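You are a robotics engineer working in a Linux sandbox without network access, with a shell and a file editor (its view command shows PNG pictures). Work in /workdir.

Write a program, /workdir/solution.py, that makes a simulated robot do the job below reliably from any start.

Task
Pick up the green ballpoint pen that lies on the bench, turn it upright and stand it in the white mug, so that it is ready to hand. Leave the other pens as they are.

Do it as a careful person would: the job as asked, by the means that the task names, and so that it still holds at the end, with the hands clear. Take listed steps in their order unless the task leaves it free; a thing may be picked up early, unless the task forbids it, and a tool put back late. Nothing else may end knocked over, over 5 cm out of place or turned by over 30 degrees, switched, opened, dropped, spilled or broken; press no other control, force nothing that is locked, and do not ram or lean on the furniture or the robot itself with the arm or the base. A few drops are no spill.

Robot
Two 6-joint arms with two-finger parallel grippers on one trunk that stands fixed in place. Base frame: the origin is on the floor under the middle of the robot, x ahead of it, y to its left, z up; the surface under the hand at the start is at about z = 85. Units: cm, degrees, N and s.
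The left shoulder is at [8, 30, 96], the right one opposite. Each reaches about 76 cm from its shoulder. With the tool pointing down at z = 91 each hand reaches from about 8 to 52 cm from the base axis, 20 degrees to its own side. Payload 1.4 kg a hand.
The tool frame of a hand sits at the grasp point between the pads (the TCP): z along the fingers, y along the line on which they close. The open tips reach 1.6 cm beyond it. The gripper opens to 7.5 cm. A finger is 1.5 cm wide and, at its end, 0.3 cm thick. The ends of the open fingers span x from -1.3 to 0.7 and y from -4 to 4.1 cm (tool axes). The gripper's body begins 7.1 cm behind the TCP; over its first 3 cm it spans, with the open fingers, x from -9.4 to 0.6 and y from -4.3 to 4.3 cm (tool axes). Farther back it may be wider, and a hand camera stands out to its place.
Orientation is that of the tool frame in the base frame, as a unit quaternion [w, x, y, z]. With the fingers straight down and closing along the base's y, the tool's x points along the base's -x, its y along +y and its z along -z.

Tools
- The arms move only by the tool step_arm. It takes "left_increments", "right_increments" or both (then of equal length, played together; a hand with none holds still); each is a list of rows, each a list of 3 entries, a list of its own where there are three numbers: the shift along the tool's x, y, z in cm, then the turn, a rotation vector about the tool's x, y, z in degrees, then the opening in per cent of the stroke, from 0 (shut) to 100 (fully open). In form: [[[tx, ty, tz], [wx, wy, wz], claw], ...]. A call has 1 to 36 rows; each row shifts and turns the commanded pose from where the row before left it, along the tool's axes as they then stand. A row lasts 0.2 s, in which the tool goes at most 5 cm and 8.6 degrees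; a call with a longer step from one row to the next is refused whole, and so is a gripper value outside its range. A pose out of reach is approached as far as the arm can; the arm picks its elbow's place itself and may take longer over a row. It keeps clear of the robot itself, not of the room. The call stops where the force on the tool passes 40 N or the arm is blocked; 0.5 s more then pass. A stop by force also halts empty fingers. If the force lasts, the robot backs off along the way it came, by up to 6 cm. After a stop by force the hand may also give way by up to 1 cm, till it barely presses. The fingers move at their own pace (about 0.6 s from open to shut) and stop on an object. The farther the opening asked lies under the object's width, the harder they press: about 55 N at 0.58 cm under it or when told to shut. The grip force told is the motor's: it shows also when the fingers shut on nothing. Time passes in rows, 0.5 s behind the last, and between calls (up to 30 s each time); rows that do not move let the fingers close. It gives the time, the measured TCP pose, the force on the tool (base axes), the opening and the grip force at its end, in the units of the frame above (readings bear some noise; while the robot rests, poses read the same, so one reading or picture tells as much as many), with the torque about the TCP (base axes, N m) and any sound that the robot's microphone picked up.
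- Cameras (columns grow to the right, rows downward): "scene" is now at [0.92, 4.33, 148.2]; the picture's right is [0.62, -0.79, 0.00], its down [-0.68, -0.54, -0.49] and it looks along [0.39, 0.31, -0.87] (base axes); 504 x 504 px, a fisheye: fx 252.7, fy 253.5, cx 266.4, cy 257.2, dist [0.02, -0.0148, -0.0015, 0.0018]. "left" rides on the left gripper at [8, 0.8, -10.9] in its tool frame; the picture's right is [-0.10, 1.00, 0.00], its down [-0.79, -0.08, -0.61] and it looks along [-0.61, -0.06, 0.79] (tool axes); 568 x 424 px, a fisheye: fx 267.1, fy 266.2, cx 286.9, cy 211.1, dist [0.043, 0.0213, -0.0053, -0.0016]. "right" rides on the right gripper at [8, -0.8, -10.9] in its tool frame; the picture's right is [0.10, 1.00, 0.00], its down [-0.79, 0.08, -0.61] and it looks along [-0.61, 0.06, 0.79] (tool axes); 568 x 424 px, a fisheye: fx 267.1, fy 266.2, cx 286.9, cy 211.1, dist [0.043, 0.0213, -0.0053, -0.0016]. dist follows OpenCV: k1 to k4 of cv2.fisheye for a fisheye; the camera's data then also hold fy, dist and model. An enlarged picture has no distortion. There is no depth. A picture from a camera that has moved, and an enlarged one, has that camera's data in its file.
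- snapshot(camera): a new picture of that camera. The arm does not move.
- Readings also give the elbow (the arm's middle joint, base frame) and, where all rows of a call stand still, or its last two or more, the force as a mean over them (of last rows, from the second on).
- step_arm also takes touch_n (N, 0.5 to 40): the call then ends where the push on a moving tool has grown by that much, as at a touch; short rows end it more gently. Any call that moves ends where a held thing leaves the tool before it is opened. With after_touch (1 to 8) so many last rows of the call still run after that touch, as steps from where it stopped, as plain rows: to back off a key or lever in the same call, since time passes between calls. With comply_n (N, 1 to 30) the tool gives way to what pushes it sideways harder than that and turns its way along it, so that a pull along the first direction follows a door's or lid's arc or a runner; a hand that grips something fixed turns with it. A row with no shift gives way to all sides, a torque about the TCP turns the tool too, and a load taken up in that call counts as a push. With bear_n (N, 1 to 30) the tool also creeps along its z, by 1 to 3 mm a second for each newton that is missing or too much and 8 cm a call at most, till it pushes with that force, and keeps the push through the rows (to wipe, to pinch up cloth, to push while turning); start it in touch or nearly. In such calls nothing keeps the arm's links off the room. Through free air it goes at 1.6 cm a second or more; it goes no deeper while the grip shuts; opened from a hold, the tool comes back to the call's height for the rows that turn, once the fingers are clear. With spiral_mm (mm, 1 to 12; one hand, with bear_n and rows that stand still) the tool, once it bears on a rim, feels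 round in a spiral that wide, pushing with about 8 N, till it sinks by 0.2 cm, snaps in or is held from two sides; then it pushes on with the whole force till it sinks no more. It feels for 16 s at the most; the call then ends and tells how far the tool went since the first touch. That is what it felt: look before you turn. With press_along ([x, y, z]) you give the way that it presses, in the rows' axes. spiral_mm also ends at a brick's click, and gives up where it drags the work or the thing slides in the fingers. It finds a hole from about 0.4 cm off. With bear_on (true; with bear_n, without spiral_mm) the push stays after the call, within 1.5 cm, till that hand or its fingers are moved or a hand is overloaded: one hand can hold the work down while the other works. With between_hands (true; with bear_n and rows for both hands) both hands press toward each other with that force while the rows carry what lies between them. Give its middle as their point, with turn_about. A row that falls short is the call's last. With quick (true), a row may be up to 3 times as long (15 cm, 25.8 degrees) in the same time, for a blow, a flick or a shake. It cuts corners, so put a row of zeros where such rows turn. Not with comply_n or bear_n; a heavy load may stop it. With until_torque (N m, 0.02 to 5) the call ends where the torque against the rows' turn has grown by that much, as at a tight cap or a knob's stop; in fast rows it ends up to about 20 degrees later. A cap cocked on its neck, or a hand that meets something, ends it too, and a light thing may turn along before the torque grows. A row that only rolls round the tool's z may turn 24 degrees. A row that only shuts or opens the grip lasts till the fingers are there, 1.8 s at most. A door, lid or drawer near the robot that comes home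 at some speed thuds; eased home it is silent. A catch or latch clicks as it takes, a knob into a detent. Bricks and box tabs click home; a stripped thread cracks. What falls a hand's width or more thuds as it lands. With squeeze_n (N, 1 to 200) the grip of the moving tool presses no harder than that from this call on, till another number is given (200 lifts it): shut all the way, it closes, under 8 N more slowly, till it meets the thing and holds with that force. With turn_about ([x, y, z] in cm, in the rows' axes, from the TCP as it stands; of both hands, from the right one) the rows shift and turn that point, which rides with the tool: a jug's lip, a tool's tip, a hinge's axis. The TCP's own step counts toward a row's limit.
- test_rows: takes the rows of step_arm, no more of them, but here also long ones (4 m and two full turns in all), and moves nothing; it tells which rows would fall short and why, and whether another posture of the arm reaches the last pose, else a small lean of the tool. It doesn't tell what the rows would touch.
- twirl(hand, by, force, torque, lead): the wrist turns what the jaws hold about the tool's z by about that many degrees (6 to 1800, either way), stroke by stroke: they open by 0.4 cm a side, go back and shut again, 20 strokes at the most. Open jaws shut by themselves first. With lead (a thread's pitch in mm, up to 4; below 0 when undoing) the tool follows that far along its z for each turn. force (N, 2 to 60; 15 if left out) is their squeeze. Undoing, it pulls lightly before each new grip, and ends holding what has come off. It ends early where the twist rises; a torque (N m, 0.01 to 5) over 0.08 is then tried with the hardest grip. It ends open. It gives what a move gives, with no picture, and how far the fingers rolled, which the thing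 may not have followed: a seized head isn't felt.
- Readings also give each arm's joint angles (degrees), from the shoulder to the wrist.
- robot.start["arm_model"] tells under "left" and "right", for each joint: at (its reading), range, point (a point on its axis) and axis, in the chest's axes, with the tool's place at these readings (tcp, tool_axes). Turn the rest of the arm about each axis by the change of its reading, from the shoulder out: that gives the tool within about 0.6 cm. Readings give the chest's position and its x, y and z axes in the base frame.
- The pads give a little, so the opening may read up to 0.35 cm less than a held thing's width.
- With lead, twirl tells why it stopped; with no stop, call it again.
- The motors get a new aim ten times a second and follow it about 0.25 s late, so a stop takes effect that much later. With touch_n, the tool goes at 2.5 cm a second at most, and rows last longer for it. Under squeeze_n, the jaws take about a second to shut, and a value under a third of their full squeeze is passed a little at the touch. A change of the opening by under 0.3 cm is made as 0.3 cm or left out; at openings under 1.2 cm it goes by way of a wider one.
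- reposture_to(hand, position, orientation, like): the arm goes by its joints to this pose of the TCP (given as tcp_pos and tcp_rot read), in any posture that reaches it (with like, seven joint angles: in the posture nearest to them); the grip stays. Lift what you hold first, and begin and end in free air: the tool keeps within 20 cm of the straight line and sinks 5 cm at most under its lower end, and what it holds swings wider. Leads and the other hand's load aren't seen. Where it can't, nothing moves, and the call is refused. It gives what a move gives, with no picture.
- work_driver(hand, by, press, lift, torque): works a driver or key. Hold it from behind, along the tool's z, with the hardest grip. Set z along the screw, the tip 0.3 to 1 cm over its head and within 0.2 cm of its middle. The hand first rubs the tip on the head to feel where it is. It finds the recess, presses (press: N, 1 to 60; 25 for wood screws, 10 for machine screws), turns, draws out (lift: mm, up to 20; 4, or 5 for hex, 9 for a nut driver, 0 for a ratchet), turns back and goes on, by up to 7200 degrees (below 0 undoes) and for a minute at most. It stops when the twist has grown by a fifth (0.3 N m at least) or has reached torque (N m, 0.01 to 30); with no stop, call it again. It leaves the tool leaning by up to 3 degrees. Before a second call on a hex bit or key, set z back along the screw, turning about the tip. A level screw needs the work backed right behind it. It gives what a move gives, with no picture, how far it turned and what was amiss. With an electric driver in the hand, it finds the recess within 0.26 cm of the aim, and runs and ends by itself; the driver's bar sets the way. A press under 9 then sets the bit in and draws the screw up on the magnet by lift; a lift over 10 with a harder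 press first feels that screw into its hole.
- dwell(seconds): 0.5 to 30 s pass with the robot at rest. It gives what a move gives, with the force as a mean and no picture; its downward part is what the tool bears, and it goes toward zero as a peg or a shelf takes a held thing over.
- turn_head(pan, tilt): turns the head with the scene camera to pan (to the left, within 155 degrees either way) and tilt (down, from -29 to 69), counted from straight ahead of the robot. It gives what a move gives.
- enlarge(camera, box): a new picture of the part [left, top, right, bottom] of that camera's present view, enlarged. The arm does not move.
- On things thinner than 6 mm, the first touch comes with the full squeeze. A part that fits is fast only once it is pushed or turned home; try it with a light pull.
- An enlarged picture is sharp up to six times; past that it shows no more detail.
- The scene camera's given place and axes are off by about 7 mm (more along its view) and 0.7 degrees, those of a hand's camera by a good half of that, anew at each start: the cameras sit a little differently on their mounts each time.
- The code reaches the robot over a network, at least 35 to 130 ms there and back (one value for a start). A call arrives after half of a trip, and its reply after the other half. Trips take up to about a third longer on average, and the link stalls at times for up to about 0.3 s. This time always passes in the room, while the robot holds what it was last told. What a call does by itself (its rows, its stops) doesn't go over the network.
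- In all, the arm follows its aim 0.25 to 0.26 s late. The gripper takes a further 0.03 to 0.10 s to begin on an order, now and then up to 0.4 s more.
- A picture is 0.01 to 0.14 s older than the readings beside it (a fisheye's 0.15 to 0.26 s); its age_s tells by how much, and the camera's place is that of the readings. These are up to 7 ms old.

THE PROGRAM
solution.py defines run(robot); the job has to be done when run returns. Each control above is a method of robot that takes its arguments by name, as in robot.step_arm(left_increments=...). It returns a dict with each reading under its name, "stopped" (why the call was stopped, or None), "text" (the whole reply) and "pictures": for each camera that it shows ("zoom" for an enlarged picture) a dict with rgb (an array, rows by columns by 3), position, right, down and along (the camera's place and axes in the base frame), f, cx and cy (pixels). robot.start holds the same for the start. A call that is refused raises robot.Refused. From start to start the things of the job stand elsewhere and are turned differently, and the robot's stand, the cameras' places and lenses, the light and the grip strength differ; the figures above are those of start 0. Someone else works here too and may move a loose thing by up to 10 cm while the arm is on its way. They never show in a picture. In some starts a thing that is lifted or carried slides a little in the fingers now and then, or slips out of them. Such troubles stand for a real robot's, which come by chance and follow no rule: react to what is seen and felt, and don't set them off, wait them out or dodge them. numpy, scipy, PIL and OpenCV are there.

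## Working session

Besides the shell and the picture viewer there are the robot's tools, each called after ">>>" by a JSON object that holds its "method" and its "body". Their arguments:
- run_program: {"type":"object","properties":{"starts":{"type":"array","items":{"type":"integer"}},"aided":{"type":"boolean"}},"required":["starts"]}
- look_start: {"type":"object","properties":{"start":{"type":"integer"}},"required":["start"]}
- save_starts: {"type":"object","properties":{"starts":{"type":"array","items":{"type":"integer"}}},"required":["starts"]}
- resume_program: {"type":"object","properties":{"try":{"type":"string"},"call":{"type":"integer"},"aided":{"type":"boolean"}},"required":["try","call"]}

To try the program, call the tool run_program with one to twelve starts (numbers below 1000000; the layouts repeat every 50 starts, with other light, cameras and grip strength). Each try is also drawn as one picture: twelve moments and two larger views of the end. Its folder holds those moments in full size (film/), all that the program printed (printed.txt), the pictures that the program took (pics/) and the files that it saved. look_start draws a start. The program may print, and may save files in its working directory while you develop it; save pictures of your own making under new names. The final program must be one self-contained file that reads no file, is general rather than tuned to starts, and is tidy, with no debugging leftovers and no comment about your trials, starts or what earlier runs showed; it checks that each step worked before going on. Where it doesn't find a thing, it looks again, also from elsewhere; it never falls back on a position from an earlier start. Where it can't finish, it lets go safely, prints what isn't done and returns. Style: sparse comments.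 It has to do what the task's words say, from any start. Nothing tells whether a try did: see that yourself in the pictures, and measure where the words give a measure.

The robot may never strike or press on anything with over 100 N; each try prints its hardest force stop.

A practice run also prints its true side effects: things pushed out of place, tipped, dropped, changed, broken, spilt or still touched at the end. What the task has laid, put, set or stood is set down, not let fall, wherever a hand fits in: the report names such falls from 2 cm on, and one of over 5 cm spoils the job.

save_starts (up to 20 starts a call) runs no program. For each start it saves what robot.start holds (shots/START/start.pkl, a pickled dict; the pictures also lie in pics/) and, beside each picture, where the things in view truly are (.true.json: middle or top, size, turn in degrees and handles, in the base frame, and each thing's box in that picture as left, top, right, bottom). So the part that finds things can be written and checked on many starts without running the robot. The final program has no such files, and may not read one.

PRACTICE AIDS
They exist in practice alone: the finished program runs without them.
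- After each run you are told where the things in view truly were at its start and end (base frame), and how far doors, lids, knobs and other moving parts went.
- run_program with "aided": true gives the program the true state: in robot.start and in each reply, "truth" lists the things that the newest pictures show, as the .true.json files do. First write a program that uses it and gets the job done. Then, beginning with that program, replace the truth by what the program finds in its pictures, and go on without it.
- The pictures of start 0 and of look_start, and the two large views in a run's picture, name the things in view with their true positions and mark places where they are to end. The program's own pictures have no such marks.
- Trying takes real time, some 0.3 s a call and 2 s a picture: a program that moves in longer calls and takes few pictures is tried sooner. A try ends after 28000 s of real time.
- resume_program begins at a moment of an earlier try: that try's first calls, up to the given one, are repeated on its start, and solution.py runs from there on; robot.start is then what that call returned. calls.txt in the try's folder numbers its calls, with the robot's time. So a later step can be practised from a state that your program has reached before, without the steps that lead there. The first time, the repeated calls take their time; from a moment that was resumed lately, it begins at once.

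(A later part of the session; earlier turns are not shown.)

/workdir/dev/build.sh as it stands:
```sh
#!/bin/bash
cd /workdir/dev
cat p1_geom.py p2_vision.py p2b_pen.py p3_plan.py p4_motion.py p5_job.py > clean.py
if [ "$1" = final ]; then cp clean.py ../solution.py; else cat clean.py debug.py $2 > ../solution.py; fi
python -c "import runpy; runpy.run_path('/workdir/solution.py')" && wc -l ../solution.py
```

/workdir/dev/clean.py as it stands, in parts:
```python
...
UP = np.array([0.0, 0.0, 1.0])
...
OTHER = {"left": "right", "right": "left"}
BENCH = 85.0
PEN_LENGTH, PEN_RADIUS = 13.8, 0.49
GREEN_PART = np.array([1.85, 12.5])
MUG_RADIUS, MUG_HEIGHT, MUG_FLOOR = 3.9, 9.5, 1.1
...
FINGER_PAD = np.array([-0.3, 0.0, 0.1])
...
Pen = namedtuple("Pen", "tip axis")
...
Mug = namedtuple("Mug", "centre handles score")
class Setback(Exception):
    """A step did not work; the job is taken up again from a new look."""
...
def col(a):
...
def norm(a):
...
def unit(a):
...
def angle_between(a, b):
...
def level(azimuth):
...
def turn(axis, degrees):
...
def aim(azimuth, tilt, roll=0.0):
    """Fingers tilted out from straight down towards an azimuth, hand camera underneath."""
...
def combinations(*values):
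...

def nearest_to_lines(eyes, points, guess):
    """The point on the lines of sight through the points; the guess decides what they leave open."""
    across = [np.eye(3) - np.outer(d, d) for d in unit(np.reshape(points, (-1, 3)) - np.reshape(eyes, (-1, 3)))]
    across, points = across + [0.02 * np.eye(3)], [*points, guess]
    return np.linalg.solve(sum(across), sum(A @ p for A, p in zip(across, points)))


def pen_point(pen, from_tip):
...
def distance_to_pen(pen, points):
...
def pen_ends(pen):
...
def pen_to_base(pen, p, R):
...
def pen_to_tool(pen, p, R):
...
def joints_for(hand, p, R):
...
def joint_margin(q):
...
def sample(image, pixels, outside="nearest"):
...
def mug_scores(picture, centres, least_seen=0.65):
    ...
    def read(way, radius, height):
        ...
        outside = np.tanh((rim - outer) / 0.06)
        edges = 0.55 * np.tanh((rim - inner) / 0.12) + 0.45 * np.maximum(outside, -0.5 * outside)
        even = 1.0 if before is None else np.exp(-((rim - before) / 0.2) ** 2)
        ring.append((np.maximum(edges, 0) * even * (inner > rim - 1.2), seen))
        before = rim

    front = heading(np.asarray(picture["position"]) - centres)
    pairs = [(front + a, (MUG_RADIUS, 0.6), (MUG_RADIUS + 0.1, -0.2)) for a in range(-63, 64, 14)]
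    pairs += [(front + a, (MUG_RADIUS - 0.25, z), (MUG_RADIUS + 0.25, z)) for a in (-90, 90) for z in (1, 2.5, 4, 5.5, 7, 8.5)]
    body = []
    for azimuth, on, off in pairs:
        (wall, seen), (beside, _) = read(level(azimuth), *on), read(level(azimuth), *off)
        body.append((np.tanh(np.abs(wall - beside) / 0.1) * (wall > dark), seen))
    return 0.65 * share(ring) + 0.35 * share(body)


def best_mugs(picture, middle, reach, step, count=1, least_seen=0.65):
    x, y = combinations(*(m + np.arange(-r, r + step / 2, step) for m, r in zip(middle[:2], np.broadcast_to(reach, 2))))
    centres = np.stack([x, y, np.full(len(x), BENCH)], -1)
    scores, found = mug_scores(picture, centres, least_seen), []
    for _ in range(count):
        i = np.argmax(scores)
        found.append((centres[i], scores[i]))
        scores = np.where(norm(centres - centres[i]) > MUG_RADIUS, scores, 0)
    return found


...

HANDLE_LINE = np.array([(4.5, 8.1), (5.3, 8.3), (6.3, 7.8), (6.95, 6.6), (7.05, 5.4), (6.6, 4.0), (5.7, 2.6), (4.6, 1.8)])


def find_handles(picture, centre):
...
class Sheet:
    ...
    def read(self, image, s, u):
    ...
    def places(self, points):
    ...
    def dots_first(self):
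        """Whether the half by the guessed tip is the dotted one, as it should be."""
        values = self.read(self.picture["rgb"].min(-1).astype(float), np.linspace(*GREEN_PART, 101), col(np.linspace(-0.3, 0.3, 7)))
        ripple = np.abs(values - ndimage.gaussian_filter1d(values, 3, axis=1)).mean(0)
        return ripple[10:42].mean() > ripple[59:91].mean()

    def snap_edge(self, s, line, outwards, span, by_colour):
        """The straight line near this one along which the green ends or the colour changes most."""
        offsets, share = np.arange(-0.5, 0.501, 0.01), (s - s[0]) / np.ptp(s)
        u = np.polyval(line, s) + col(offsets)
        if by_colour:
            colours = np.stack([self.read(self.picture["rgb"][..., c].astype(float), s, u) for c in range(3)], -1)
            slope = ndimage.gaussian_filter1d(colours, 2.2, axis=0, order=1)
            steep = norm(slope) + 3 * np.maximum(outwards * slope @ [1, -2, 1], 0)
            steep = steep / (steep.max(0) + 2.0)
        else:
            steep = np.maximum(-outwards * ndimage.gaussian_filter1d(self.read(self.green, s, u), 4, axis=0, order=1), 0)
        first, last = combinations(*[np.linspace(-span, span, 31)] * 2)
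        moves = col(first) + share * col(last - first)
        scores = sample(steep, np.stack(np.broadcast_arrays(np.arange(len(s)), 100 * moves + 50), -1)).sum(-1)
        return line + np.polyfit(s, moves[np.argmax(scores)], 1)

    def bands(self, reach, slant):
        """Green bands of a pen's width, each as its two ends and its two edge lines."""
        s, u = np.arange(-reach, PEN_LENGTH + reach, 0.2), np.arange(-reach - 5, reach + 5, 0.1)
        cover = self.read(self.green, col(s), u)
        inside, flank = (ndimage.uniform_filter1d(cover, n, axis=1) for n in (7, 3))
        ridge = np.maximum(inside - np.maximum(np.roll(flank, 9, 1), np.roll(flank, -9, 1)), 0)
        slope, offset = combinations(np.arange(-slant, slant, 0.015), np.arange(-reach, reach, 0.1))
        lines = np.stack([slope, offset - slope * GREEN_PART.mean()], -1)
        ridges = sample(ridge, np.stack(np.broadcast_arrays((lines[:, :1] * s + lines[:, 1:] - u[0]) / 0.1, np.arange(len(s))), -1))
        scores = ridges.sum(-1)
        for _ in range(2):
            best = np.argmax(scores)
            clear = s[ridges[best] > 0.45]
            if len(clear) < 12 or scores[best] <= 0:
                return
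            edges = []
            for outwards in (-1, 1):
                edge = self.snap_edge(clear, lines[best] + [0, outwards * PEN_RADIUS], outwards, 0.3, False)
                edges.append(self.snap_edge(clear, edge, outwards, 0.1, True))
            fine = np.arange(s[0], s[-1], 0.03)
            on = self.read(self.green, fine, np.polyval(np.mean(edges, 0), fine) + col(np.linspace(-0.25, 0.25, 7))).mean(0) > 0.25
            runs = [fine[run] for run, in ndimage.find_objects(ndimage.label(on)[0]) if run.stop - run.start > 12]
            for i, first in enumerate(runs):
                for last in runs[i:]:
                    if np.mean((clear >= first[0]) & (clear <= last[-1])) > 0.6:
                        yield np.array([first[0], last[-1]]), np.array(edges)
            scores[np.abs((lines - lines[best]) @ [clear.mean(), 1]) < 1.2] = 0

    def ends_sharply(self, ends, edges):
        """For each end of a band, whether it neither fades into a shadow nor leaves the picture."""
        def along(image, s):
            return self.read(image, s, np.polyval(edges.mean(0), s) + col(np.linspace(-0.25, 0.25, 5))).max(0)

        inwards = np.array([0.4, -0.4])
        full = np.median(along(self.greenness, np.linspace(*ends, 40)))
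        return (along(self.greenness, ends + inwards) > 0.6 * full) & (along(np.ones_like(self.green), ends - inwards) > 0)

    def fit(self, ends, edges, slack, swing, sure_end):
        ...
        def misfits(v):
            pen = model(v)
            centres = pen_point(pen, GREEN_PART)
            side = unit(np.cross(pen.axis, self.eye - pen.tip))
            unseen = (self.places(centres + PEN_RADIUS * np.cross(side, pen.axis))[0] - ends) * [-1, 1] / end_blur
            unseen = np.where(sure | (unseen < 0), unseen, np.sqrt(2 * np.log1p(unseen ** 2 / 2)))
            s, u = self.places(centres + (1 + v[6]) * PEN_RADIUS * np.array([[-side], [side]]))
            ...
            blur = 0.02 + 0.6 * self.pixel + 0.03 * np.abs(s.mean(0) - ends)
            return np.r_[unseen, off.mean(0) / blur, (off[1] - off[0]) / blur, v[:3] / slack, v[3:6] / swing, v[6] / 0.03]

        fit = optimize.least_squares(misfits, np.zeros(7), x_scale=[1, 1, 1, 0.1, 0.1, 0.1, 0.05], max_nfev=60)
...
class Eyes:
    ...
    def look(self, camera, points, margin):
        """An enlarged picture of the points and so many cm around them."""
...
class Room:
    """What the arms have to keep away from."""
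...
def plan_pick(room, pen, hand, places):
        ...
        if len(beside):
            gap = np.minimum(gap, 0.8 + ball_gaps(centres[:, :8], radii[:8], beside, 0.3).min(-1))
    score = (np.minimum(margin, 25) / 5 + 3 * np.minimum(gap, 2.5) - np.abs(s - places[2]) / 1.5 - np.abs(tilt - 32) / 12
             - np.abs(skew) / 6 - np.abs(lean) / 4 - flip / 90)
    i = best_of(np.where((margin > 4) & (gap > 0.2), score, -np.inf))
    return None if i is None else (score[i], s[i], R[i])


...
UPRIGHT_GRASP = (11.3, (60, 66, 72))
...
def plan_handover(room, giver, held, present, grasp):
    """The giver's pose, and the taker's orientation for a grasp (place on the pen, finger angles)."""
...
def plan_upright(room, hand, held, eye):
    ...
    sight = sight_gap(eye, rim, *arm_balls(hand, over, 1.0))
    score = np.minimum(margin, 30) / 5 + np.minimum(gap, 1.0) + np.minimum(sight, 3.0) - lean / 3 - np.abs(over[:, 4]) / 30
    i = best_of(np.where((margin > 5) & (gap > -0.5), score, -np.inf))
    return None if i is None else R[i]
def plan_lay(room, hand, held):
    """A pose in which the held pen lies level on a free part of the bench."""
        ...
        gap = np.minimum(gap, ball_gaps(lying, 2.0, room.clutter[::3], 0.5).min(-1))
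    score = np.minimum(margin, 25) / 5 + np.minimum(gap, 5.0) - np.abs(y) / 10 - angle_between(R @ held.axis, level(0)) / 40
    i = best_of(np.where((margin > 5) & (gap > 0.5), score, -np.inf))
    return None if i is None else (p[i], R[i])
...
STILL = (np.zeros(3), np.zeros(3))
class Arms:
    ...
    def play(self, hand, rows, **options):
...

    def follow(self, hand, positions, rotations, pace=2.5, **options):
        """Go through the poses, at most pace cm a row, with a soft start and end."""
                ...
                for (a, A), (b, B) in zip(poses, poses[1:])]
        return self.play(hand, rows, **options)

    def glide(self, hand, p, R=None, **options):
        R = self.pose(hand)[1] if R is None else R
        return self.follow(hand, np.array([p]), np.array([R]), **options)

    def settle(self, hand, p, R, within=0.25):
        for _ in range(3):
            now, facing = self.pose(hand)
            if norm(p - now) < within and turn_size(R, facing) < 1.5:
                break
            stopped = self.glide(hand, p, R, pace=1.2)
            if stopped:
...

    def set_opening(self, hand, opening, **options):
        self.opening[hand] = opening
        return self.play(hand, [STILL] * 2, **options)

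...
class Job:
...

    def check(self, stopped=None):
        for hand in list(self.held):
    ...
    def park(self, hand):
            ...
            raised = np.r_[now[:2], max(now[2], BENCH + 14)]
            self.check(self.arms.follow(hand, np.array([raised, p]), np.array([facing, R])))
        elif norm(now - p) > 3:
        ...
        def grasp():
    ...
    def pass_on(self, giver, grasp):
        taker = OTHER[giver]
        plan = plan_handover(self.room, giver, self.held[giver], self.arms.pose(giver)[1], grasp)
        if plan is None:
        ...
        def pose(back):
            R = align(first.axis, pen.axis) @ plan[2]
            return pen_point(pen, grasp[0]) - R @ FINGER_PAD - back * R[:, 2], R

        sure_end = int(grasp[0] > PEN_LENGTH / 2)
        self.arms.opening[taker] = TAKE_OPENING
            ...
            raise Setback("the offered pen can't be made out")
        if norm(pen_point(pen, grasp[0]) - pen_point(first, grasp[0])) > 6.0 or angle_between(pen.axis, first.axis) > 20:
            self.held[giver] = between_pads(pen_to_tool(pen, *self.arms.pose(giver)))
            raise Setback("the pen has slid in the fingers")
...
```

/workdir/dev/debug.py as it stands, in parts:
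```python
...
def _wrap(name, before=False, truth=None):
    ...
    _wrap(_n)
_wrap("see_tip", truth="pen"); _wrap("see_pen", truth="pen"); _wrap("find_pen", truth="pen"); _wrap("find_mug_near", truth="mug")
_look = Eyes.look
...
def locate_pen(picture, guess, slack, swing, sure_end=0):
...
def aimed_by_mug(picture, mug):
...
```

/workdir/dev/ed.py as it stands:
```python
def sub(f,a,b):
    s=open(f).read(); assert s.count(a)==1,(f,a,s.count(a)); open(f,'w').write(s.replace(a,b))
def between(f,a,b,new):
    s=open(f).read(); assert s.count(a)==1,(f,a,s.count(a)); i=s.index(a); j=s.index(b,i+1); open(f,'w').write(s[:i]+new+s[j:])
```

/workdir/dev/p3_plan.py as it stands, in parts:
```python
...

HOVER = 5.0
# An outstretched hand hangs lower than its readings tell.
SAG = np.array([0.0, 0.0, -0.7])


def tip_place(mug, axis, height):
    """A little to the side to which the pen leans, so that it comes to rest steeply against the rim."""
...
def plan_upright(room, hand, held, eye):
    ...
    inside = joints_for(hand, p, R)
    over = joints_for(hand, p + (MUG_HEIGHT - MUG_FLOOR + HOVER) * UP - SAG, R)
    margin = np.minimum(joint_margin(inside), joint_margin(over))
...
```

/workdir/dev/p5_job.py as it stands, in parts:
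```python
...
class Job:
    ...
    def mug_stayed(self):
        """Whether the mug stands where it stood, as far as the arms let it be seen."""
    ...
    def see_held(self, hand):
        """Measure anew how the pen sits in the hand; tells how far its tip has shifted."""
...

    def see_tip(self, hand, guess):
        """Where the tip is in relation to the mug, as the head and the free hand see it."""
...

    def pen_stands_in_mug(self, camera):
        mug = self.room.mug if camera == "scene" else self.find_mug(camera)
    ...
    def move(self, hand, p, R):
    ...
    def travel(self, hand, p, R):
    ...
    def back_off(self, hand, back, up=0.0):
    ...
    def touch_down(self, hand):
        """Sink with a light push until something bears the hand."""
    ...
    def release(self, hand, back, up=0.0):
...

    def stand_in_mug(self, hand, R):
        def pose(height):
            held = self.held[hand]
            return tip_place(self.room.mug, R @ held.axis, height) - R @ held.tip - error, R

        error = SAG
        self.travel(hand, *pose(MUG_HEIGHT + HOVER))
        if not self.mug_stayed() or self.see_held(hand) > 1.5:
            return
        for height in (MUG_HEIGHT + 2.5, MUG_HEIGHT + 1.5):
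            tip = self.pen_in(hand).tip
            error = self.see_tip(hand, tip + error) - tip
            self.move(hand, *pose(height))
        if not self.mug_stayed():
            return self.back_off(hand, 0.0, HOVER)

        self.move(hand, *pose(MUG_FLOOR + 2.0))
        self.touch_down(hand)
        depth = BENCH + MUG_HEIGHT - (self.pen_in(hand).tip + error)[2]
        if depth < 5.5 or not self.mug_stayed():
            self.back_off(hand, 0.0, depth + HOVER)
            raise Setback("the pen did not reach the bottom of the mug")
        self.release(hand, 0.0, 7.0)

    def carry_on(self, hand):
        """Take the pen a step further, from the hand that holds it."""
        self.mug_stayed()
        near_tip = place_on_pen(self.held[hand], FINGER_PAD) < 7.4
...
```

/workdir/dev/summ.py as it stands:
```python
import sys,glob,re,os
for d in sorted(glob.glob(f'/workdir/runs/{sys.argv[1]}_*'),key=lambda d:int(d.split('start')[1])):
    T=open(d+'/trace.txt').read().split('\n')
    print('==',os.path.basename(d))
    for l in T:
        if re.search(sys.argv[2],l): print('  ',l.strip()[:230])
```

```bash
cd /workdir/dev && cp p5_job.py /tmp/p5_before_lean.py && python - <<'E'
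from ed import *
J='p5_job.py'
between(J,'    def see_tip(self, hand, guess):','    def pen_stands_in_mug','''    def see_over_mug(self, hand, held):
        """The held pen in relation to the mug, as the head and the free hand see it."""
        guess, eyes, ends = pen_to_base(held, *self.arms.pose(hand)), [], []
        for camera in ("scene", OTHER[hand]):
            points = np.vstack([pen_ends(guess), self.room.mug.centre + MUG_HEIGHT * UP])
            picture = self.eyes.look(camera, points, 5.0 if camera == "scene" else 11.0)
            if camera != "scene":
                picture = aimed_by_mug(picture, self.room.mug)
            seen = picture and locate_pen(picture, guess, 1.5, 0.1)
            if seen:
                eyes.append(picture["position"])
                ends.append(pen_ends(seen))
        if not ends:
            raise Setback("the pen can't be made out over the mug")
        tip, button = (nearest_to_lines(eyes, np.array(ends)[:, i], pen_ends(guess)[i]) for i in (0, 1))
        return pen_to_tool(Pen(tip, unit(button - tip)), *self.arms.pose(hand))

''')
between(J,'    def stand_in_mug(self, hand, R):','    def carry_on','''    def stand_in_mug(self, hand, R):
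        def pose(height, R):
            return tip_place(self.room.mug, axis, height) - R @ held.tip, R

        axis, held = R @ self.held[hand].axis, sagging(self.held[hand], R)
        self.travel(hand, *pose(MUG_HEIGHT + HOVER, R))
        if not self.mug_stayed() or self.see_held(hand) > 1.5:
            return
        held = sagging(self.held[hand], R)
        for height in (MUG_HEIGHT + 2.5, MUG_HEIGHT + 1.5):
            held = self.see_over_mug(hand, held)
            righted = turn(R[:, 1], np.degrees(np.cross(R @ held.axis, axis) @ R[:, 1])) @ R
            if all(joint_margin(joints_for(hand, *pose(h, righted))) > 5 for h in (MUG_FLOOR, MUG_HEIGHT + HOVER)):
                R = righted
            self.move(hand, *pose(height, R))
        if not self.mug_stayed():
            return self.back_off(hand, 0.0, HOVER)

        self.move(hand, *pose(MUG_FLOOR + 2.0, R))
        self.touch_down(hand)
        depth = BENCH + MUG_HEIGHT - pen_to_base(held, *self.arms.pose(hand)).tip[2]
        if depth < 5.5 or not self.mug_stayed():
            self.back_off(hand, 0.0, depth + HOVER)
            raise Setback("the pen did not reach the bottom of the mug")
        self.release(hand, 0.0, 7.0)

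''')
P='p3_plan.py'
sub(P,'''HOVER = 5.0
# An outstretched hand hangs lower than its readings tell.
SAG = np.array([0.0, 0.0, -0.7])

''','''HOVER, SAG = 5.0, 0.7


def sagging(held, R):
    """An outstretched hand hangs lower than its readings tell."""
    return held._replace(tip=held.tip - R.T @ (SAG * UP))

''')
sub(P,'p + (MUG_HEIGHT - MUG_FLOOR + HOVER) * UP - SAG, R','p + (MUG_HEIGHT - MUG_FLOOR + HOVER + SAG) * UP, R')
sub('debug.py','_wrap("see_tip", truth="pen")','_wrap("see_over_mug", truth="pen")')
E
./build.sh dbg exp5.py
```

```text
1411 ../solution.py
```

>>> {"method": "run_program", "body": {"starts": [68,70,71,73,74,69], "aided": true}}

```text
start 68: the program ran to its end; ended at 93 s after 86 calls; force stops 0; side effects: none; picture: runs/020_start68/film.png
truly, at the start (base frame, cm): blank ballpoint pen middle [60.6, -10.1, 85.8], turned 85.0 degrees; mug middle [48.5, -1.7, 89.7], turned -23.0 degrees; blank ballpoint pen middle [61.3, -24.9, 85.7], turned -90.0 degrees; pen case lid middle [71.8, 21.0, 86.9], turned to -0.0 degrees (shut 0.0, open 100.0); pen case middle [72.0, 21.0, 85.8], turned -90.0 degrees; index card middle [73.0, 40.0, 85.1], turned -86.0 degrees; top drawer unit drawer middle [67.0, 32.0, 58.8], slid to 0.0 (shut 0.0, open 45.5); blank ballpoint pen middle [74.9, 7.6, 86.2], turned -90.0 degrees; blank ballpoint pen middle [74.9, -7.4, 86.2], turned -90.0 degrees; blank ballpoint pen middle [74.9, 4.6, 86.2], turned -90.0 degrees; ink pad middle [76.0, 58.0, 85.8], turned -90.0 degrees; pen case lid middle [83.8, 21.5, 86.9], turned to -0.0 degrees (shut 0.0, open 100.0)
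truly, at the end (base frame, cm): blank ballpoint pen middle [49.0, -2.0, 91.9], turned 42.0 degrees; mug middle [48.5, -1.7, 89.7], turned -23.0 degrees; pen button middle [50.7, -2.3, 98.6], slid to -0.0 (shut 0.0, open 0.5); blank ballpoint pen middle [61.3, -24.9, 85.7], turned -90.0 degrees; pen case lid middle [71.8, 21.0, 86.9], turned to -0.0 degrees (shut 0.0, open 100.0); pen case middle [72.0, 21.0, 85.8], turned -90.0 degrees; index card middle [73.0, 40.0, 85.1], turned -86.0 degrees
truly, parts that move: pen case lid turns from 0 (shut) to 100 (open) degrees: -0 at the start, -0 to -0 on the way, -0 at the end; top drawer unit drawer slides from 0 (shut) to 455 (open) mm: 0 at the start, 0 to 0 on the way, 0 at the end; pen case lid turns from 0 (shut) to 100 (open) degrees: -0 at the start, -0 to -0 on the way, -0 at the end; pen case lid turns from 0 (shut) to 100 (open) degrees: -0 at the start, -0 to -0 on the way, -0 at the end; pen button slides from 0 (shut) to 5 (open) mm: -0 at the start, -0 to -0 on the way, -0 at the end; emergency stop slides from 0 (shut) to 8 (open) mm: 0 at the start, 0 to 0 on the way, 0 at the end; start button slides from 0 (shut) to 5 (open) mm: -0 at the start, -0 to -0 on the way, -0 at the end
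The green pen stands in the white mug.

start 70: the program ran to its end; ended at 106 s after 105 calls; force stops 0; side effects: none; picture: runs/020_start70/film.png
truly, at the start (base frame, cm): blank ballpoint pen middle [60.6, -10.1, 85.8], turned 85.0 degrees; mug middle [50.3, 14.9, 89.7], turned 15.0 degrees; blank ballpoint pen middle [61.3, -24.9, 85.7], turned -90.0 degrees; pen case lid middle [71.8, 21.0, 86.9], turned to -0.0 degrees (shut 0.0, open 100.0); pen case middle [72.0, 21.0, 85.8], turned -90.0 degrees; index card middle [73.0, 40.0, 85.1], turned -86.0 degrees; top drawer unit drawer middle [67.0, 32.0, 58.8], slid to 0.0 (shut 0.0, open 45.5); blank ballpoint pen middle [74.9, -7.4, 86.2], turned -90.0 degrees; blank ballpoint pen middle [74.9, 7.6, 86.2], turned -90.0 degrees; blank ballpoint pen middle [74.9, 4.6, 86.2], turned -90.0 degrees; ink pad middle [76.0, 58.0, 85.8], turned -90.0 degrees
truly, at the end (base frame, cm): blank ballpoint pen middle [50.9, 13.3, 91.9], turned 89.0 degrees; mug middle [50.3, 14.9, 89.7], turned 15.0 degrees; pen button middle [52.1, 12.9, 98.7], slid to -0.0 (shut 0.0, open 0.5); blank ballpoint pen middle [61.3, -24.9, 85.7], turned -90.0 degrees; pen case lid middle [71.8, 21.0, 86.9], turned to -0.0 degrees (shut 0.0, open 100.0); pen case middle [72.0, 21.0, 85.8], turned -90.0 degrees; index card middle [73.0, 40.0, 85.1], turned -86.0 degrees
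truly, parts that move: pen case lid turns from 0 (shut) to 100 (open) degrees: -0 at the start, -0 to -0 on the way, -0 at the end; top drawer unit drawer slides from 0 (shut) to 455 (open) mm: 0 at the start, 0 to 0 on the way, 0 at the end; pen button slides from 0 (shut) to 5 (open) mm: -0 at the start, -0 to -0 on the way, -0 at the end; emergency stop slides from 0 (shut) to 8 (open) mm: 0 at the start, 0 to 0 on the way, 0 at the end; start button slides from 0 (shut) to 5 (open) mm: -0 at the start, -0 to -0 on the way, -0 at the end; reset button slides from 0 (shut) to 5 (open) mm: -0 at the start, -0 to -0 on the way, -0 at the end; pen case lid turns from 0 (shut) to 100 (open) degrees: -0 at the start, -0 to -0 on the way, -0 at the end; pen case lid turns from 0 (shut) to 100 (open) degrees: -0 at the start, -0 to -0 on the way, -0 at the end
Starting afresh: the pen is not where it lay.
The green pen stands in the white mug.

start 71: the program ran to its end; ended at 127 s after 114 calls; force stops 0; side effects: none; picture: runs/020_start71/film.png
truly, at the start (base frame, cm): blank ballpoint pen middle [60.6, -10.1, 85.8], turned 85.0 degrees; mug middle [52.4, 2.6, 89.7], turned -23.0 degrees; blank ballpoint pen middle [61.3, -24.9, 85.7], turned -90.0 degrees; pen case lid middle [71.8, 21.0, 86.9], turned to -0.0 degrees (shut 0.0, open 100.0); pen case middle [72.0, 21.0, 85.8], turned -90.0 degrees; index card middle [73.0, 40.0, 85.1], turned -86.0 degrees; top drawer unit drawer middle [67.0, 32.0, 58.8], slid to 0.0 (shut 0.0, open 45.5); blank ballpoint pen middle [74.9, -7.4, 86.2], turned -90.0 degrees; blank ballpoint pen middle [74.9, 7.6, 86.2], turned -90.0 degrees; blank ballpoint pen middle [74.9, 4.6, 86.2], turned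 -90.0 degrees; ink pad middle [76.0, 58.0, 85.8], turned -90.0 degrees; pen case lid middle [83.8, 21.5, 86.9], turned to -0.0 degrees (shut 0.0, open 100.0)
truly, at the end (base frame, cm): blank ballpoint pen middle [52.2, 1.7, 91.8], turned 42.0 degrees; mug middle [52.4, 2.6, 89.7], turned -23.0 degrees; blank ballpoint pen middle [61.3, -24.9, 85.7], turned -90.0 degrees; pen button middle [54.2, 0.8, 98.3], slid to -0.0 (shut 0.0, open 0.5); pen case lid middle [71.8, 21.0, 86.9], turned to -0.0 degrees (shut 0.0, open 100.0); pen case middle [72.0, 21.0, 85.8], turned -90.0 degrees; index card middle [73.0, 40.0, 85.1], turned -86.0 degrees
truly, parts that move: pen case lid turns from 0 (shut) to 100 (open) degrees: -0 at the start, -0 to -0 on the way, -0 at the end; top drawer unit drawer slides from 0 (shut) to 455 (open) mm: 0 at the start, 0 to 0 on the way, 0 at the end; pen case lid turns from 0 (shut) to 100 (open) degrees: -0 at the start, -0 to -0 on the way, -0 at the end; pen case lid turns from 0 (shut) to 100 (open) degrees: -0 at the start, -0 to -0 on the way, -0 at the end; pen button slides from 0 (shut) to 5 (open) mm: -0 at the start, -0 to -0 on the way, -0 at the end; emergency stop slides from 0 (shut) to 8 (open) mm: 0 at the start, 0 to 0 on the way, 0 at the end; start button slides from 0 (shut) to 5 (open) mm: -0 at the start, -0 to -0 on the way, -0 at the end; reset button slides from 0 (shut) to 5 (open) mm: -0 at the start, -0 to -0 on the way, -0 at the end
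Starting afresh: the pen is not where it lay.
Starting afresh: the pen has slid in the fingers.
The green pen stands in the white mug.

start 73: the program ran to its end; ended at 94 s after 83 calls; force stops 0; side effects: none; picture: runs/020_start73/film.png
truly, at the start (base frame, cm): blank ballpoint pen middle [65.6, -10.1, 85.8], turned 85.0 degrees; mug middle [56.3, 8.3, 89.7], turned 119.0 degrees; blank ballpoint pen middle [66.3, -24.9, 85.7], turned -90.0 degrees; pen case lid middle [76.8, 21.0, 86.9], turned to -0.0 degrees (shut 0.0, open 100.0); pen case middle [77.0, 21.0, 85.8], turned -90.0 degrees; index card middle [78.0, 40.0, 85.1], turned -86.0 degrees; top drawer unit drawer middle [72.0, 32.0, 58.8], slid to 0.0 (shut 0.0, open 45.5)
truly, at the end (base frame, cm): blank ballpoint pen middle [58.3, 4.7, 91.8], turned 115.0 degrees; mug middle [56.3, 8.3, 89.7], turned 119.0 degrees; pen button middle [59.0, 3.5, 98.5], slid to -0.0 (shut 0.0, open 0.5); blank ballpoint pen middle [66.3, -24.9, 85.7], turned -90.0 degrees; pen case lid middle [76.8, 21.0, 86.9], turned to -0.0 degrees (shut 0.0, open 100.0)
truly, parts that move: pen case lid turns from 0 (shut) to 100 (open) degrees: -0 at the start, -0 to -0 on the way, -0 at the end; top drawer unit drawer slides from 0 (shut) to 455 (open) mm: 0 at the start, 0 to 0 on the way, 0 at the end; pen button slides from 0 (shut) to 5 (open) mm: -0 at the start, -0 to -0 on the way, -0 at the end; pen case lid turns from 0 (shut) to 100 (open) degrees: -0 at the start, -0 to -0 on the way, -0 at the end; emergency stop slides from 0 (shut) to 8 (open) mm: 0 at the start, 0 to 0 on the way, 0 at the end; start button slides from 0 (shut) to 5 (open) mm: -0 at the start, -0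 to -0 on the way, -0 at the end; pen case lid turns from 0 (shut) to 100 (open) degrees: -0 at the start, -0 to -0 on the way, -0 at the end; reset button slides from 0 (shut) to 5 (open) mm: -0 at the start, -0 to -0 on the way, -0 at the end
The green pen stands in the white mug.

start 74: the program ran to its end; ended at 107 s after 103 calls; force stops 0; side effects: none; picture: runs/020_start74/film.png
truly, at the start (base frame, cm): blank ballpoint pen middle [55.6, -15.1, 85.8], turned 85.0 degrees; mug middle [52.1, 17.0, 89.7], turned 156.0 degrees; blank ballpoint pen middle [56.3, -29.9, 85.7], turned -90.0 degrees; pen button middle [63.2, -29.9, 85.5], slid to -0.0 (shut 0.0, open 0.5); pen button middle [62.5, -15.0, 85.8], slid to -0.0 (shut 0.0, open 0.5); index card middle [68.0, 35.0, 85.1], turned -86.0 degrees; pen case lid middle [66.8, 16.0, 86.9], turned to -0.0 degrees (shut 0.0, open 100.0); pen case middle [67.0, 16.0, 85.8], turned -90.0 degrees; blank ballpoint pen middle [69.9, -12.4, 86.2], turned -90.0 degrees; top drawer unit drawer middle [62.0, 27.0, 58.8], slid to 0.0 (shut 0.0, open 45.5); ink pad middle [71.0, 53.0, 85.8], turned -90.0 degrees; pen tray middle [70.5, -5.0, 85.5], turned -90.0 degrees; blank ballpoint pen middle [69.9, -3.6, 86.2], turned 90.0 degrees; rubber stamp middle [81.0, 33.0, 88.9], turned -80.0 degrees; pen case lid middle [78.8, 16.5, 86.9], turned to -0.0 degrees (shut 0.0, open 100.0); blank ballpoint pen middle [69.9, 2.6, 86.2], turned -90.0 degrees
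truly, at the end (base frame, cm): blank ballpoint pen middle [55.1, 14.6, 91.7], turned 59.0 degrees; mug middle [52.1, 17.0, 89.7], turned 156.0 degrees; pen button middle [56.6, 13.1, 98.2], slid to -0.0 (shut 0.0, open 0.5); blank ballpoint pen middle [56.3, -29.9, 85.7], turned -90.0 degrees; index card middle [68.0, 35.0, 85.1], turned -86.0 degrees; pen case lid middle [66.8, 16.0, 86.9], turned to -0.0 degrees (shut 0.0, open 100.0); pen case middle [67.0, 16.0, 85.8], turned -90.0 degrees; blank ballpoint pen middle [69.9, -12.4, 86.2], turned -90.0 degrees; ink pad middle [71.0, 53.0, 85.8], turned -90.0 degrees
truly, parts that move: pen button slides from 0 (shut) to 5 (open) mm: -0 at the start, -0 to -0 on the way, -0 at the end; pen case lid turns from 0 (shut) to 100 (open) degrees: -0 at the start, -0 to -0 on the way, -0 at the end; top drawer unit drawer slides from 0 (shut) to 455 (open) mm: 0 at the start, 0 to 0 on the way, 0 at the end; pen case lid turns from 0 (shut) to 100 (open) degrees: -0 at the start, -0 to -0 on the way, -0 at the end; pen case lid turns from 0 (shut) to 100 (open) degrees: -0 at the start, -0 to -0 on the way, -0 at the end; emergency stop slides from 0 (shut) to 8 (open) mm: 0 at the start, 0 to 0 on the way, 0 at the end; start button slides from 0 (shut) to 5 (open) mm: -0 at the start, -0 to -0 on the way, -0 at the end; program dial turns from -50 (shut) to 50 (open) degrees: 0 at the start, 0 to 0 on the way, 0 at the end
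Starting afresh: the pen is not where it lay.
The green pen stands in the white mug.

start 69: the program ran to its end; ended at 103 s after 93 calls; force stops 0; side effects: none; picture: runs/020_start69/film.png
truly, at the start (base frame, cm): blank ballpoint pen middle [65.6, -15.1, 85.8], turned 85.0 degrees; mug middle [62.6, 16.3, 89.7], turned 87.0 degrees; blank ballpoint pen middle [66.3, -29.9, 85.7], turned -90.0 degrees; index card middle [78.0, 35.0, 85.1], turned -86.0 degrees; pen case lid middle [76.8, 16.0, 86.9], turned to -0.0 degrees (shut 0.0, open 100.0); pen case middle [77.0, 16.0, 85.8], turned -90.0 degrees; top drawer unit drawer middle [72.0, 27.0, 58.8], slid to 0.0 (shut 0.0, open 45.5); blank ballpoint pen middle [79.9, -12.4, 86.2], turned -90.0 degrees
truly, at the end (base frame, cm): blank ballpoint pen middle [64.2, 12.9, 91.9], turned 17.0 degrees; mug middle [62.6, 16.3, 89.7], turned 87.0 degrees; pen button middle [65.0, 11.5, 98.6], slid to -0.0 (shut 0.0, open 0.5); blank ballpoint pen middle [66.3, -29.9, 85.7], turned -90.0 degrees
truly, parts that move: pen case lid turns from 0 (shut) to 100 (open) degrees: -0 at the start, -0 to -0 on the way, -0 at the end; top drawer unit drawer slides from 0 (shut) to 455 (open) mm: 0 at the start, 0 to 0 on the way, 0 at the end; pen button slides from 0 (shut) to 5 (open) mm: -0 at the start, -0 to -0 on the way, -0 at the end; pen case lid turns from 0 (shut) to 100 (open) degrees: -0 at the start, -0 to -0 on the way, -0 at the end; emergency stop slides from 0 (shut) to 8 (open) mm: 0 at the start, 0 to 0 on the way, 0 at the end; start button slides from 0 (shut) to 5 (open) mm: -0 at the start, -0 to -0 on the way, -0 at the end; pen case lid turns from 0 (shut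) to 100 (open) degrees: -0 at the start, -0 to -0 on the way, -0 at the end; program dial turns from -50 (shut) to 50 (open) degrees: 0 at the start, 0 to 0 on the way, 0 at the end
The green pen stands in the white mug.
```

```bash
cd /workdir/dev && python summ.py 020 'see_over|^!' | cut -c1-220; python t22.py 020 | cut -d'|' -f1; python - <<'E'
import re
s=open('/workdir/dev/p5_job.py').read()
print(max(len(l) for l in open('/workdir/dev/clean.py')))
for i,l in enumerate(open('/workdir/dev/clean.py')):
    if len(l)>121: print(i+1,len(l),l.rstrip()[:70])
E
```

```text
== 020_start68
   see_over_mug left Pen(c [ 4.8  -0.    2.17] ax [-0.97  0.   -0.26]) -> Pen(c [ 4.2  -1.12  0.79] ax [-0.92  0.06 -0.38]) | true ([ 46.5  -2.3 106.9], [0.04 0.07 1.  ]) pic 18
   see_over_mug left Pen(c [ 4.2  -1.12  0.79] ax [-0.92  0.06 -0.38]) -> Pen(c [ 4.2  -1.12  0.89] ax [-0.92  0.06 -0.39]) | true ([ 47.9  -1.5 103.2], [ 0.19 -0.03  0.98]) pic 20
== 020_start69
   see_over_mug left Pen(c [ 4.79 -0.    2.54] ax [-0.93 -0.   -0.36]) -> Pen(c [4.39 1.29 0.78] ax [-0.9  -0.05 -0.44]) | true ([ 62.9  15.7 106.8], [ 0.06 -0.04  1.  ]) pic 23
   see_over_mug left Pen(c [4.39 1.29 0.78] ax [-0.9  -0.05 -0.44]) -> Pen(c [4.35 1.24 0.66] ax [-0.89 -0.05 -0.45]) | true ([ 63.   13.9 103.1], [ 0.06 -0.04  1.  ]) pic 25
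== 020_start70
   ! attempt the pen is not where it lay
   see_over_mug left Pen(c [ 4.65 -0.    2.32] ax [-0.96 -0.   -0.29]) -> Pen(c [3.63 0.96 1.74] ax [-0.92 -0.04 -0.4 ]) | true ([ 50.5  14.9 106.8], [0.01 0.01 1.  ]) pic 29
   see_over_mug left Pen(c [3.63 0.96 1.74] ax [-0.92 -0.04 -0.4 ]) -> Pen(c [3.63 1.06 1.74] ax [-0.91 -0.05 -0.41]) | true ([ 50.1  13.9 103.1], [ 0.16 -0.03  0.99]) pic 31
== 020_start71
   ! attempt the pen is not where it lay
   ! attempt the pen has slid in the fingers
   see_over_mug left Pen(c [ 5.28 -0.    2.56] ax [-0.89 -0.   -0.46]) -> Pen(c [5.25 0.56 1.93] ax [-0.92 -0.   -0.4 ]) | true ([ 50.6   3.8 105.2], [ 0.25 -0.13  0.96]) pic 29
   see_over_mug left Pen(c [5.25 0.56 1.93] ax [-0.92 -0.   -0.4 ]) -> Pen(c [5.35 0.78 2.34] ax [-0.93  0.01 -0.36]) | true ([ 51.3   2.6 102.8], [ 0.15 -0.06  0.99]) pic 31
== 020_start73
   see_over_mug left Pen(c [ 4.91 -0.    2.42] ax [-0.93 -0.   -0.38]) -> Pen(c [5.43 1.01 0.11] ax [-0.88 -0.07 -0.47]) | true ([ 56.9   8.1 106.5], [-0.03 -0.06  1.  ]) pic 22
   see_over_mug left Pen(c [5.43 1.01 0.11] ax [-0.88 -0.07 -0.47]) -> Pen(c [ 5.47  1.04 -0.06] ax [-0.86 -0.1  -0.51]) | true ([ 57.7   6.3 103.2], [-0.01 -0.06  1.  ]) pic 24
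== 020_start74
   ! attempt the pen is not where it lay
   see_over_mug left Pen(c [ 5.05 -0.    2.56] ax [-0.91 -0.   -0.42]) -> Pen(c [5.51 0.84 2.95] ax [-0.94 -0.08 -0.34]) | true ([ 55.   16.7 105. ], [ 0.3  -0.13  0.95]) pic 29
   see_over_mug left Pen(c [5.51 0.84 2.95] ax [-0.94 -0.08 -0.34]) -> Pen(c [5.86 1.23 3.2 ] ax [-0.95 -0.07 -0.32]) | true ([ 54.5  15.7 102.6], [ 0.16 -0.09  0.98]) pic 31
020_start68 cmd -9 mug [46.8 -1. ] tip [ 0.7 -0.8  0.8] lean [14. -2.] 
020_start69 cmd -9 mug [62.5 14.4] tip [ 1.  -0.2  0.7] lean [  7. -12.] 
020_start70 cmd -9 mug [48.5 14.4] tip [ 1.3 -0.7  0.7] lean [10. -3.] 
020_start71 cmd -7 mug [50.7  3.3] tip [-0.3 -0.8  0.8] lean [17. -8.] 
020_start73 cmd -9 mug [57.2  6.6] tip [ 0.4 -0.8  0.6] lean [  6. -10.] 
020_start74 cmd -9 mug [53.8 16.2] tip [-0.1 -0.2  0.7] lean [ 13. -13.] 
133
308 128     pairs += [(front + a, (MUG_RADIUS - 0.25, z), (MUG_RADIUS + 0.25, 
342 123 HANDLE_LINE = np.array([(4.5, 8.1), (5.3, 8.3), (6.3, 7.8), (6.95, 6.6
409 133         values = self.read(self.picture["rgb"].min(-1).astype(float), 
423 122             steep = np.maximum(-outwards * ndimage.gaussian_filter1d(s
437 133         ridges = sample(ridge, np.stack(np.broadcast_arrays((lines[:, 
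449 132             on = self.read(self.green, fine, np.polyval(np.mean(edges,
464 124         return (along(self.greenness, ends + inwards) > 0.6 * full) & 
485 123             return np.r_[unseen, off.mean(0) / blur, (off[1] - off[0])
626 122     score = (np.minimum(margin, 25) / 5 + 3 * np.minimum(gap, 2.5) - n
711 124     score = np.minimum(margin, 30) / 5 + np.minimum(gap, 1.0) + np.min
729 125     score = np.minimum(margin, 25) / 5 + np.minimum(gap, 5.0) - np.abs
1098 122         if norm(pen_point(pen, grasp[0]) - pen_point(first, grasp[0]))
```

```bash
cd /workdir/dev && python - <<'E'
from ed import *
J='p5_job.py'; M='p4_motion.py'; V='p2_vision.py'; B='p2b_pen.py'; P='p3_plan.py'
sub(J,'> 5 for h in (MUG_FLOOR, MUG_HEIGHT + HOVER)):','> 3 for h in (MUG_FLOOR, height)):')
sub(J,'''        if norm(pen_point(pen, grasp[0]) - pen_point(first, grasp[0])) > 6.0 or angle_between(pen.axis, first.axis) > 20:
''','''        if norm(pen_point(pen, place) - pen_point(first, place)) > 6.0 or angle_between(pen.axis, first.axis) > 20:
''')
sub(J,'''        taker = OTHER[giver]
        plan = plan_handover''','''        taker, place = OTHER[giver], grasp[0]
        plan = plan_handover''')
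sub(J,'return pen_point(pen, grasp[0]) - R @ FINGER_PAD','return pen_point(pen, place) - R @ FINGER_PAD')
sub(J,'sure_end = int(grasp[0] > PEN_LENGTH / 2)','sure_end = int(place > PEN_LENGTH / 2)')
sub(J,'''            if seen is None or distance_to_pen(seen, pen_point(pen, place)) > 1.5 * reach \\
                    or angle_between(seen.axis, first.axis) > 15:
''','''            if (seen is None or distance_to_pen(seen, pen_point(pen, place)) > 1.5 * reach
                    or angle_between(seen.axis, first.axis) > 15):
''')
sub(M,'def follow(self, hand, positions, rotations, pace=2.5, **options):','def follow(self, hand, positions, rotations, pace):')
sub(M,'''        return self.play(hand, rows, **options)

    def glide(self, hand, p, R=None, **options):
        R = self.pose(hand)[1] if R is None else R
        return self.follow(hand, np.array([p]), np.array([R]), **options)

    def settle(self, hand, p, R, within=0.25):''','''        return self.play(hand, rows)

    def settle(self, hand, p, R):''')
sub(M,'norm(p - now) < within','norm(p - now) < 0.25')
sub(M,'stopped = self.glide(hand, p, R, pace=1.2)','stopped = self.follow(hand, p[None], R[None], pace=1.2)')
sub(M,'''    def set_opening(self, hand, opening, **options):
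        self.opening[hand] = opening
        return self.play(hand, [STILL] * 2, **options)''','''    def set_opening(self, hand, opening):
        self.opening[hand] = opening
        self.play(hand, [STILL] * 2)''')
sub(J,'np.array([facing, R])))','np.array([facing, R]), pace=2.5))')
sub(J,'def check(self, stopped=None):','def check(self, stopped):')
sub(V,'''    pairs += [(front + a, (MUG_RADIUS - 0.25, z), (MUG_RADIUS + 0.25, z)) for a in (-90, 90) for z in (1, 2.5, 4, 5.5, 7, 8.5)]
''','''    pairs += [(front + a, (MUG_RADIUS - 0.25, z), (MUG_RADIUS + 0.25, z))
              for a in (-90, 90) for z in np.arange(1, 9, 1.5)]
''')
sub(V,'''HANDLE_LINE = np.array([(4.5, 8.1), (5.3, 8.3), (6.3, 7.8), (6.95, 6.6), (7.05, 5.4), (6.6, 4.0), (5.7, 2.6), (4.6, 1.8)])
''','''HANDLE_LINE = np.array([(4.5, 8.1), (5.3, 8.3), (6.3, 7.8), (6.95, 6.6),
                        (7.05, 5.4), (6.6, 4.0), (5.7, 2.6), (4.6, 1.8)])
''')
sub(V,'''    x, y = combinations(*(m + np.arange(-r, r + step / 2, step) for m, r in zip(middle[:2], np.broadcast_to(reach, 2))))
    centres = np.stack([x, y, np.full(len(x), BENCH)], -1)
''','''    x, y = combinations(*(np.arange(-r, r + step / 2, step) for r in np.broadcast_to(reach, 2)))
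    centres = np.stack([middle[0] + x, middle[1] + y, np.full(len(x), BENCH)], -1)
''')
sub(B,'''        values = self.read(self.picture["rgb"].min(-1).astype(float), np.linspace(*GREEN_PART, 101), col(np.linspace(-0.3, 0.3, 7)))
''','''        whiteness = self.picture["rgb"].min(-1).astype(float)
        values = self.read(whiteness, np.linspace(*GREEN_PART, 101), col(np.linspace(-0.3, 0.3, 7)))
''')
sub(B,'''            steep = np.maximum(-outwards * ndimage.gaussian_filter1d(self.read(self.green, s, u), 4, axis=0, order=1), 0)
''','''            slope = ndimage.gaussian_filter1d(self.read(self.green, s, u), 4, axis=0, order=1)
            steep = np.maximum(-outwards * slope, 0)
''')
sub(B,'''        scores = sample(steep, np.stack(np.broadcast_arrays(np.arange(len(s)), 100 * moves + 50), -1)).sum(-1)
''','''        scores = sample(steep, paired(np.arange(len(s)), 100 * moves + 50)).sum(-1)
''')
sub(B,'''        ridges = sample(ridge, np.stack(np.broadcast_arrays((lines[:, :1] * s + lines[:, 1:] - u[0]) / 0.1, np.arange(len(s))), -1))
''','''        ridges = sample(ridge, paired((lines[:, :1] * s + lines[:, 1:] - u[0]) / 0.1, np.arange(len(s))))
''')
sub('p1_geom.py','''def nearest_to_lines(''','''def paired(a, b):
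    return np.stack(np.broadcast_arrays(a, b), -1)


def nearest_to_lines(''')
sub(B,'''            on = self.read(self.green, fine, np.polyval(np.mean(edges, 0), fine) + col(np.linspace(-0.25, 0.25, 7))).mean(0) > 0.25
''','''            core = np.polyval(np.mean(edges, 0), fine) + col(np.linspace(-0.25, 0.25, 7))
            on = self.read(self.green, fine, core).mean(0) > 0.25
''')
sub(B,'''        return (along(self.greenness, ends + inwards) > 0.6 * full) & (along(np.ones_like(self.green), ends - inwards) > 0)
''','''        in_picture = along(np.ones_like(self.green), ends - inwards) > 0
        return in_picture & (along(self.greenness, ends + inwards) > 0.6 * full)
''')
sub(B,'''            return np.r_[unseen, off.mean(0) / blur, (off[1] - off[0]) / blur, v[:3] / slack, v[3:6] / swing, v[6] / 0.03]
''','''            from_guess = np.r_[v[:3] / slack, v[3:6] / swing, v[6] / 0.03]
            return np.r_[unseen, off.mean(0) / blur, (off[1] - off[0]) / blur, from_guess]
''')
sub(P,'''    score = (np.minimum(margin, 25) / 5 + 3 * np.minimum(gap, 2.5) - np.abs(s - places[2]) / 1.5 - np.abs(tilt - 32) / 12
             - np.abs(skew) / 6 - np.abs(lean) / 4 - flip / 90)
''','''    score = (np.minimum(margin, 25) / 5 + 3 * np.minimum(gap, 2.5) - np.abs(s - places[2]) / 1.5
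             - np.abs(tilt - 32) / 12 - np.abs(skew) / 6 - np.abs(lean) / 4 - flip / 90)
''')
sub(P,'''    score = np.minimum(margin, 30) / 5 + np.minimum(gap, 1.0) + np.minimum(sight, 3.0) - lean / 3 - np.abs(over[:, 4]) / 30
''','''    score = (np.minimum(margin, 30) / 5 + np.minimum(gap, 1.0) + np.minimum(sight, 3.0)
             - lean / 3 - np.abs(over[:, 4]) / 30)
''')
sub(P,'''    score = np.minimum(margin, 25) / 5 + np.minimum(gap, 5.0) - np.abs(y) / 10 - angle_between(R @ held.axis, level(0)) / 40
''','''    score = (np.minimum(margin, 25) / 5 + np.minimum(gap, 5.0)
             - np.abs(y) / 10 - angle_between(R @ held.axis, level(0)) / 40)
''')
E
./build.sh; awk 'length>120{print FILENAME": "FNR": "length}' clean.py; python -m pyflakes clean.py; python - <<'E'
import re
s=open('/workdir/dev/clean.py').read()
for n in set(re.findall(r'def (\w+)',s)+re.findall(r'\b([A-Z][A-Z_]{2,})\b',s)):
    if len(re.findall(r'\b'+n+r'\b',s))<2: print('unused',n)
import sys; sys.path.insert(0,'/workdir/dev')
from clean import *
room=Room(Mug(np.array([50.,5,85]),level(np.array([0.])),1),Pen(np.array([54.,-5,85.5]),level(0)))
room.work_x=150
held=Pen(np.array([3.,0,-1]),unit(np.array([-.84,0,.55])))
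print(plan_handover(room,'right',held,aim(0,30),UPRIGHT_GRASP), plan_lay(room,'right',held))
E
```

```text
1350 ../solution.py
None None
python3.13: No module named pyflakes
```

```bash
cd /workdir/runs && grep -E 'find_mug_near|^  > |^> |^!|    > travel' 012_start10/trace.txt | cut -c1-170 | head -32; echo; grep -E 'find_mug_near|^  > |^> |^!' 011_start0/trace.txt | cut -c1-170 | head -20
```

```text
> attempt call 0 t 0.0
  > park left call 0 t 0.0
  > park right call 1 t 4.0
  find_mug_near scene [53.7 15.6 85. ] -> Mug([53.7  15.67] [123. 126.]) | true ([54.76 15.82 85.  ], 124.0) pic 1
  > pick_up Pen(c [ 65.08 -14.71  85.59] ax [1.   0.02 0.  ]) call 11 t 11.4
    > travel right [ 60.96 -14.81  93.78] R(z [ 0.56  0.01 -0.83] y [-0.02  1.    0.  ]) call 11 t 11.4
      find_mug_near scene [53.7  15.67 85.  ] -> Mug([53.66 15.67] [123. 126.]) | true ([54.76 15.82 85.  ], 124.0) pic 6
    find_mug_near scene [53.98 15.49 85.  ] -> Mug([53.94 15.49] [123. 126.]) | true ([54.76 15.82 85.  ], 124.0) pic 9
  > pass_on right (11.3, (60, 66, 72)) call 30 t 31.3
    > travel right [56.94  1.93 97.04] R(z [ 0.64  0.64 -0.42] y [-0.71  0.71  0.  ]) call 30 t 31.3
    > travel left [ 57.79  13.04 103.35] R(z [ 0.46 -0.79 -0.41] y [ 0.16  0.52 -0.84]) call 32 t 36.1
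      > travel right [ 44. -31. 115.] R(z [ 0.57  0.51 -0.64] y [-0.67  0.74  0.  ]) call 47 t 53.1
    find_mug_near scene [53.98 15.49 85.  ] -> None | true ([54.76 15.82 85.  ], 124.0) pic 13
    find_mug_near scene [54.  15.3 85. ] -> None | true ([54.76 15.82 85.  ], 124.0) pic 15
    find_mug_near scene [ 79.5 -39.6  85. ] -> None | true ([54.76 15.82 85.  ], 124.0) pic 16
    find_mug_near scene [ 79.2 -34.8  85. ] -> None | true ([54.76 15.82 85.  ], 124.0) pic 17
! attempt the mug has gone from its place
> attempt call 55 t 58.4
  > park right call 55 t 58.4
  > park left call 55 t 58.4
    > travel left [ 57.01  33.   110.  ] R(z [ 0.82  0.   -0.57] y [0. 1. 0.]) call 55 t 58.4
  find_mug_near scene [54.  15.6 85. ] -> Mug([53.96 15.49] [123. 126. 129.]) | true ([54.76 15.82 85.  ], 124.0) pic 19
    find_mug_near scene [53.96 15.49 85.  ] -> Mug([53.96 15.49] [123. 126. 129.]) | true ([54.76 15.82 85.  ], 124.0) pic 20
  > stand_in_mug left call 63 t 64.8
    > travel left [ 56.08  14.8  111.16] R(z [ 0.81 -0.26 -0.52] y [0.31 0.95 0.  ]) call 63 t 64.8
      find_mug_near scene [53.96 15.49 85.  ] -> Mug([53.96 15.42] [123. 126.]) | true ([54.76 15.82 85.  ], 124.0) pic 22
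      find_mug_near scene [53.96 15.49 85.  ] -> Mug([54.   15.45] [123. 126.]) | true ([54.76 15.82 85.  ], 124.0) pic 28
      find_mug_near scene [53.96 15.49 85.  ] -> Mug([54.11 15.56] [0. 3. 6. 9.]) | true ([54.76 15.82 85.  ], 124.0) pic 29
> attempt call 87 t 90.5
  > park left call 87 t 90.5
    > travel left [ 44.  31. 115.] R(z [ 0.57 -0.51 -0.64] y [0.67 0.74 0.  ]) call 87 t 90.5
  > park right call 89 t 93.9

> attempt call 0 t 0.0
  > park left call 0 t 0.0
  > park right call 1 t 3.0
  find_mug_near scene [47.7 22.8 85. ] -> Mug([47.74 22.73] [174. 177.]) | true ([47.3 22.3 85. ], 177.0) pic 1
  > pick_up Pen(c [61.15 -4.5  85.59] ax [1.   0.01 0.  ]) call 11 t 9.2
      find_mug_near scene [47.74 22.73 85.  ] -> Mug([47.74 22.77] [177.]) | true ([47.3 22.3 85. ], 177.0) pic 6
    find_mug_near scene [46.59 22.54 85.  ] -> Mug([46.59 22.58] [177.]) | true ([47.3 22.3 85. ], 177.0) pic 9
  > pass_on right (11.3, (60, 66, 72)) call 30 t 28.7
    find_mug_near scene [46.59 22.54 85.  ] -> None | true ([50.6  16.27 85.  ], 176.0) pic 12
    find_mug_near scene [49.8 16.5 85. ] -> Mug([49.91 16.58] [177.]) | true ([50.6  16.27 85.  ], 176.0) pic 14
  > stand_in_mug left call 53 t 53.5
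      find_mug_near scene [49.91 16.58 85.  ] -> Mug([49.91 16.5 ] [174. 177.]) | true ([50.6  16.27 85.  ], 176.0) pic 16
      find_mug_near scene [49.91 16.58 85.  ] -> Mug([49.83 16.54] [177.]) | true ([50.6  16.27 85.  ], 176.0) pic 19
      find_mug_near scene [49.91 16.58 85.  ] -> Mug([49.91 16.58] [0. 3. 6. 9.]) | true ([50.6  16.27 85.  ], 176.0) pic 20
> attempt call 70 t 73.4
  > park left call 70 t 73.4
  > park right call 71 t 76.0
  find_mug_near scene [49.8 16.8 85. ] -> Mug([49.92 16.53] [174. 177.]) | true ([50.6  16.27 85.  ], 176.0) pic 22
```

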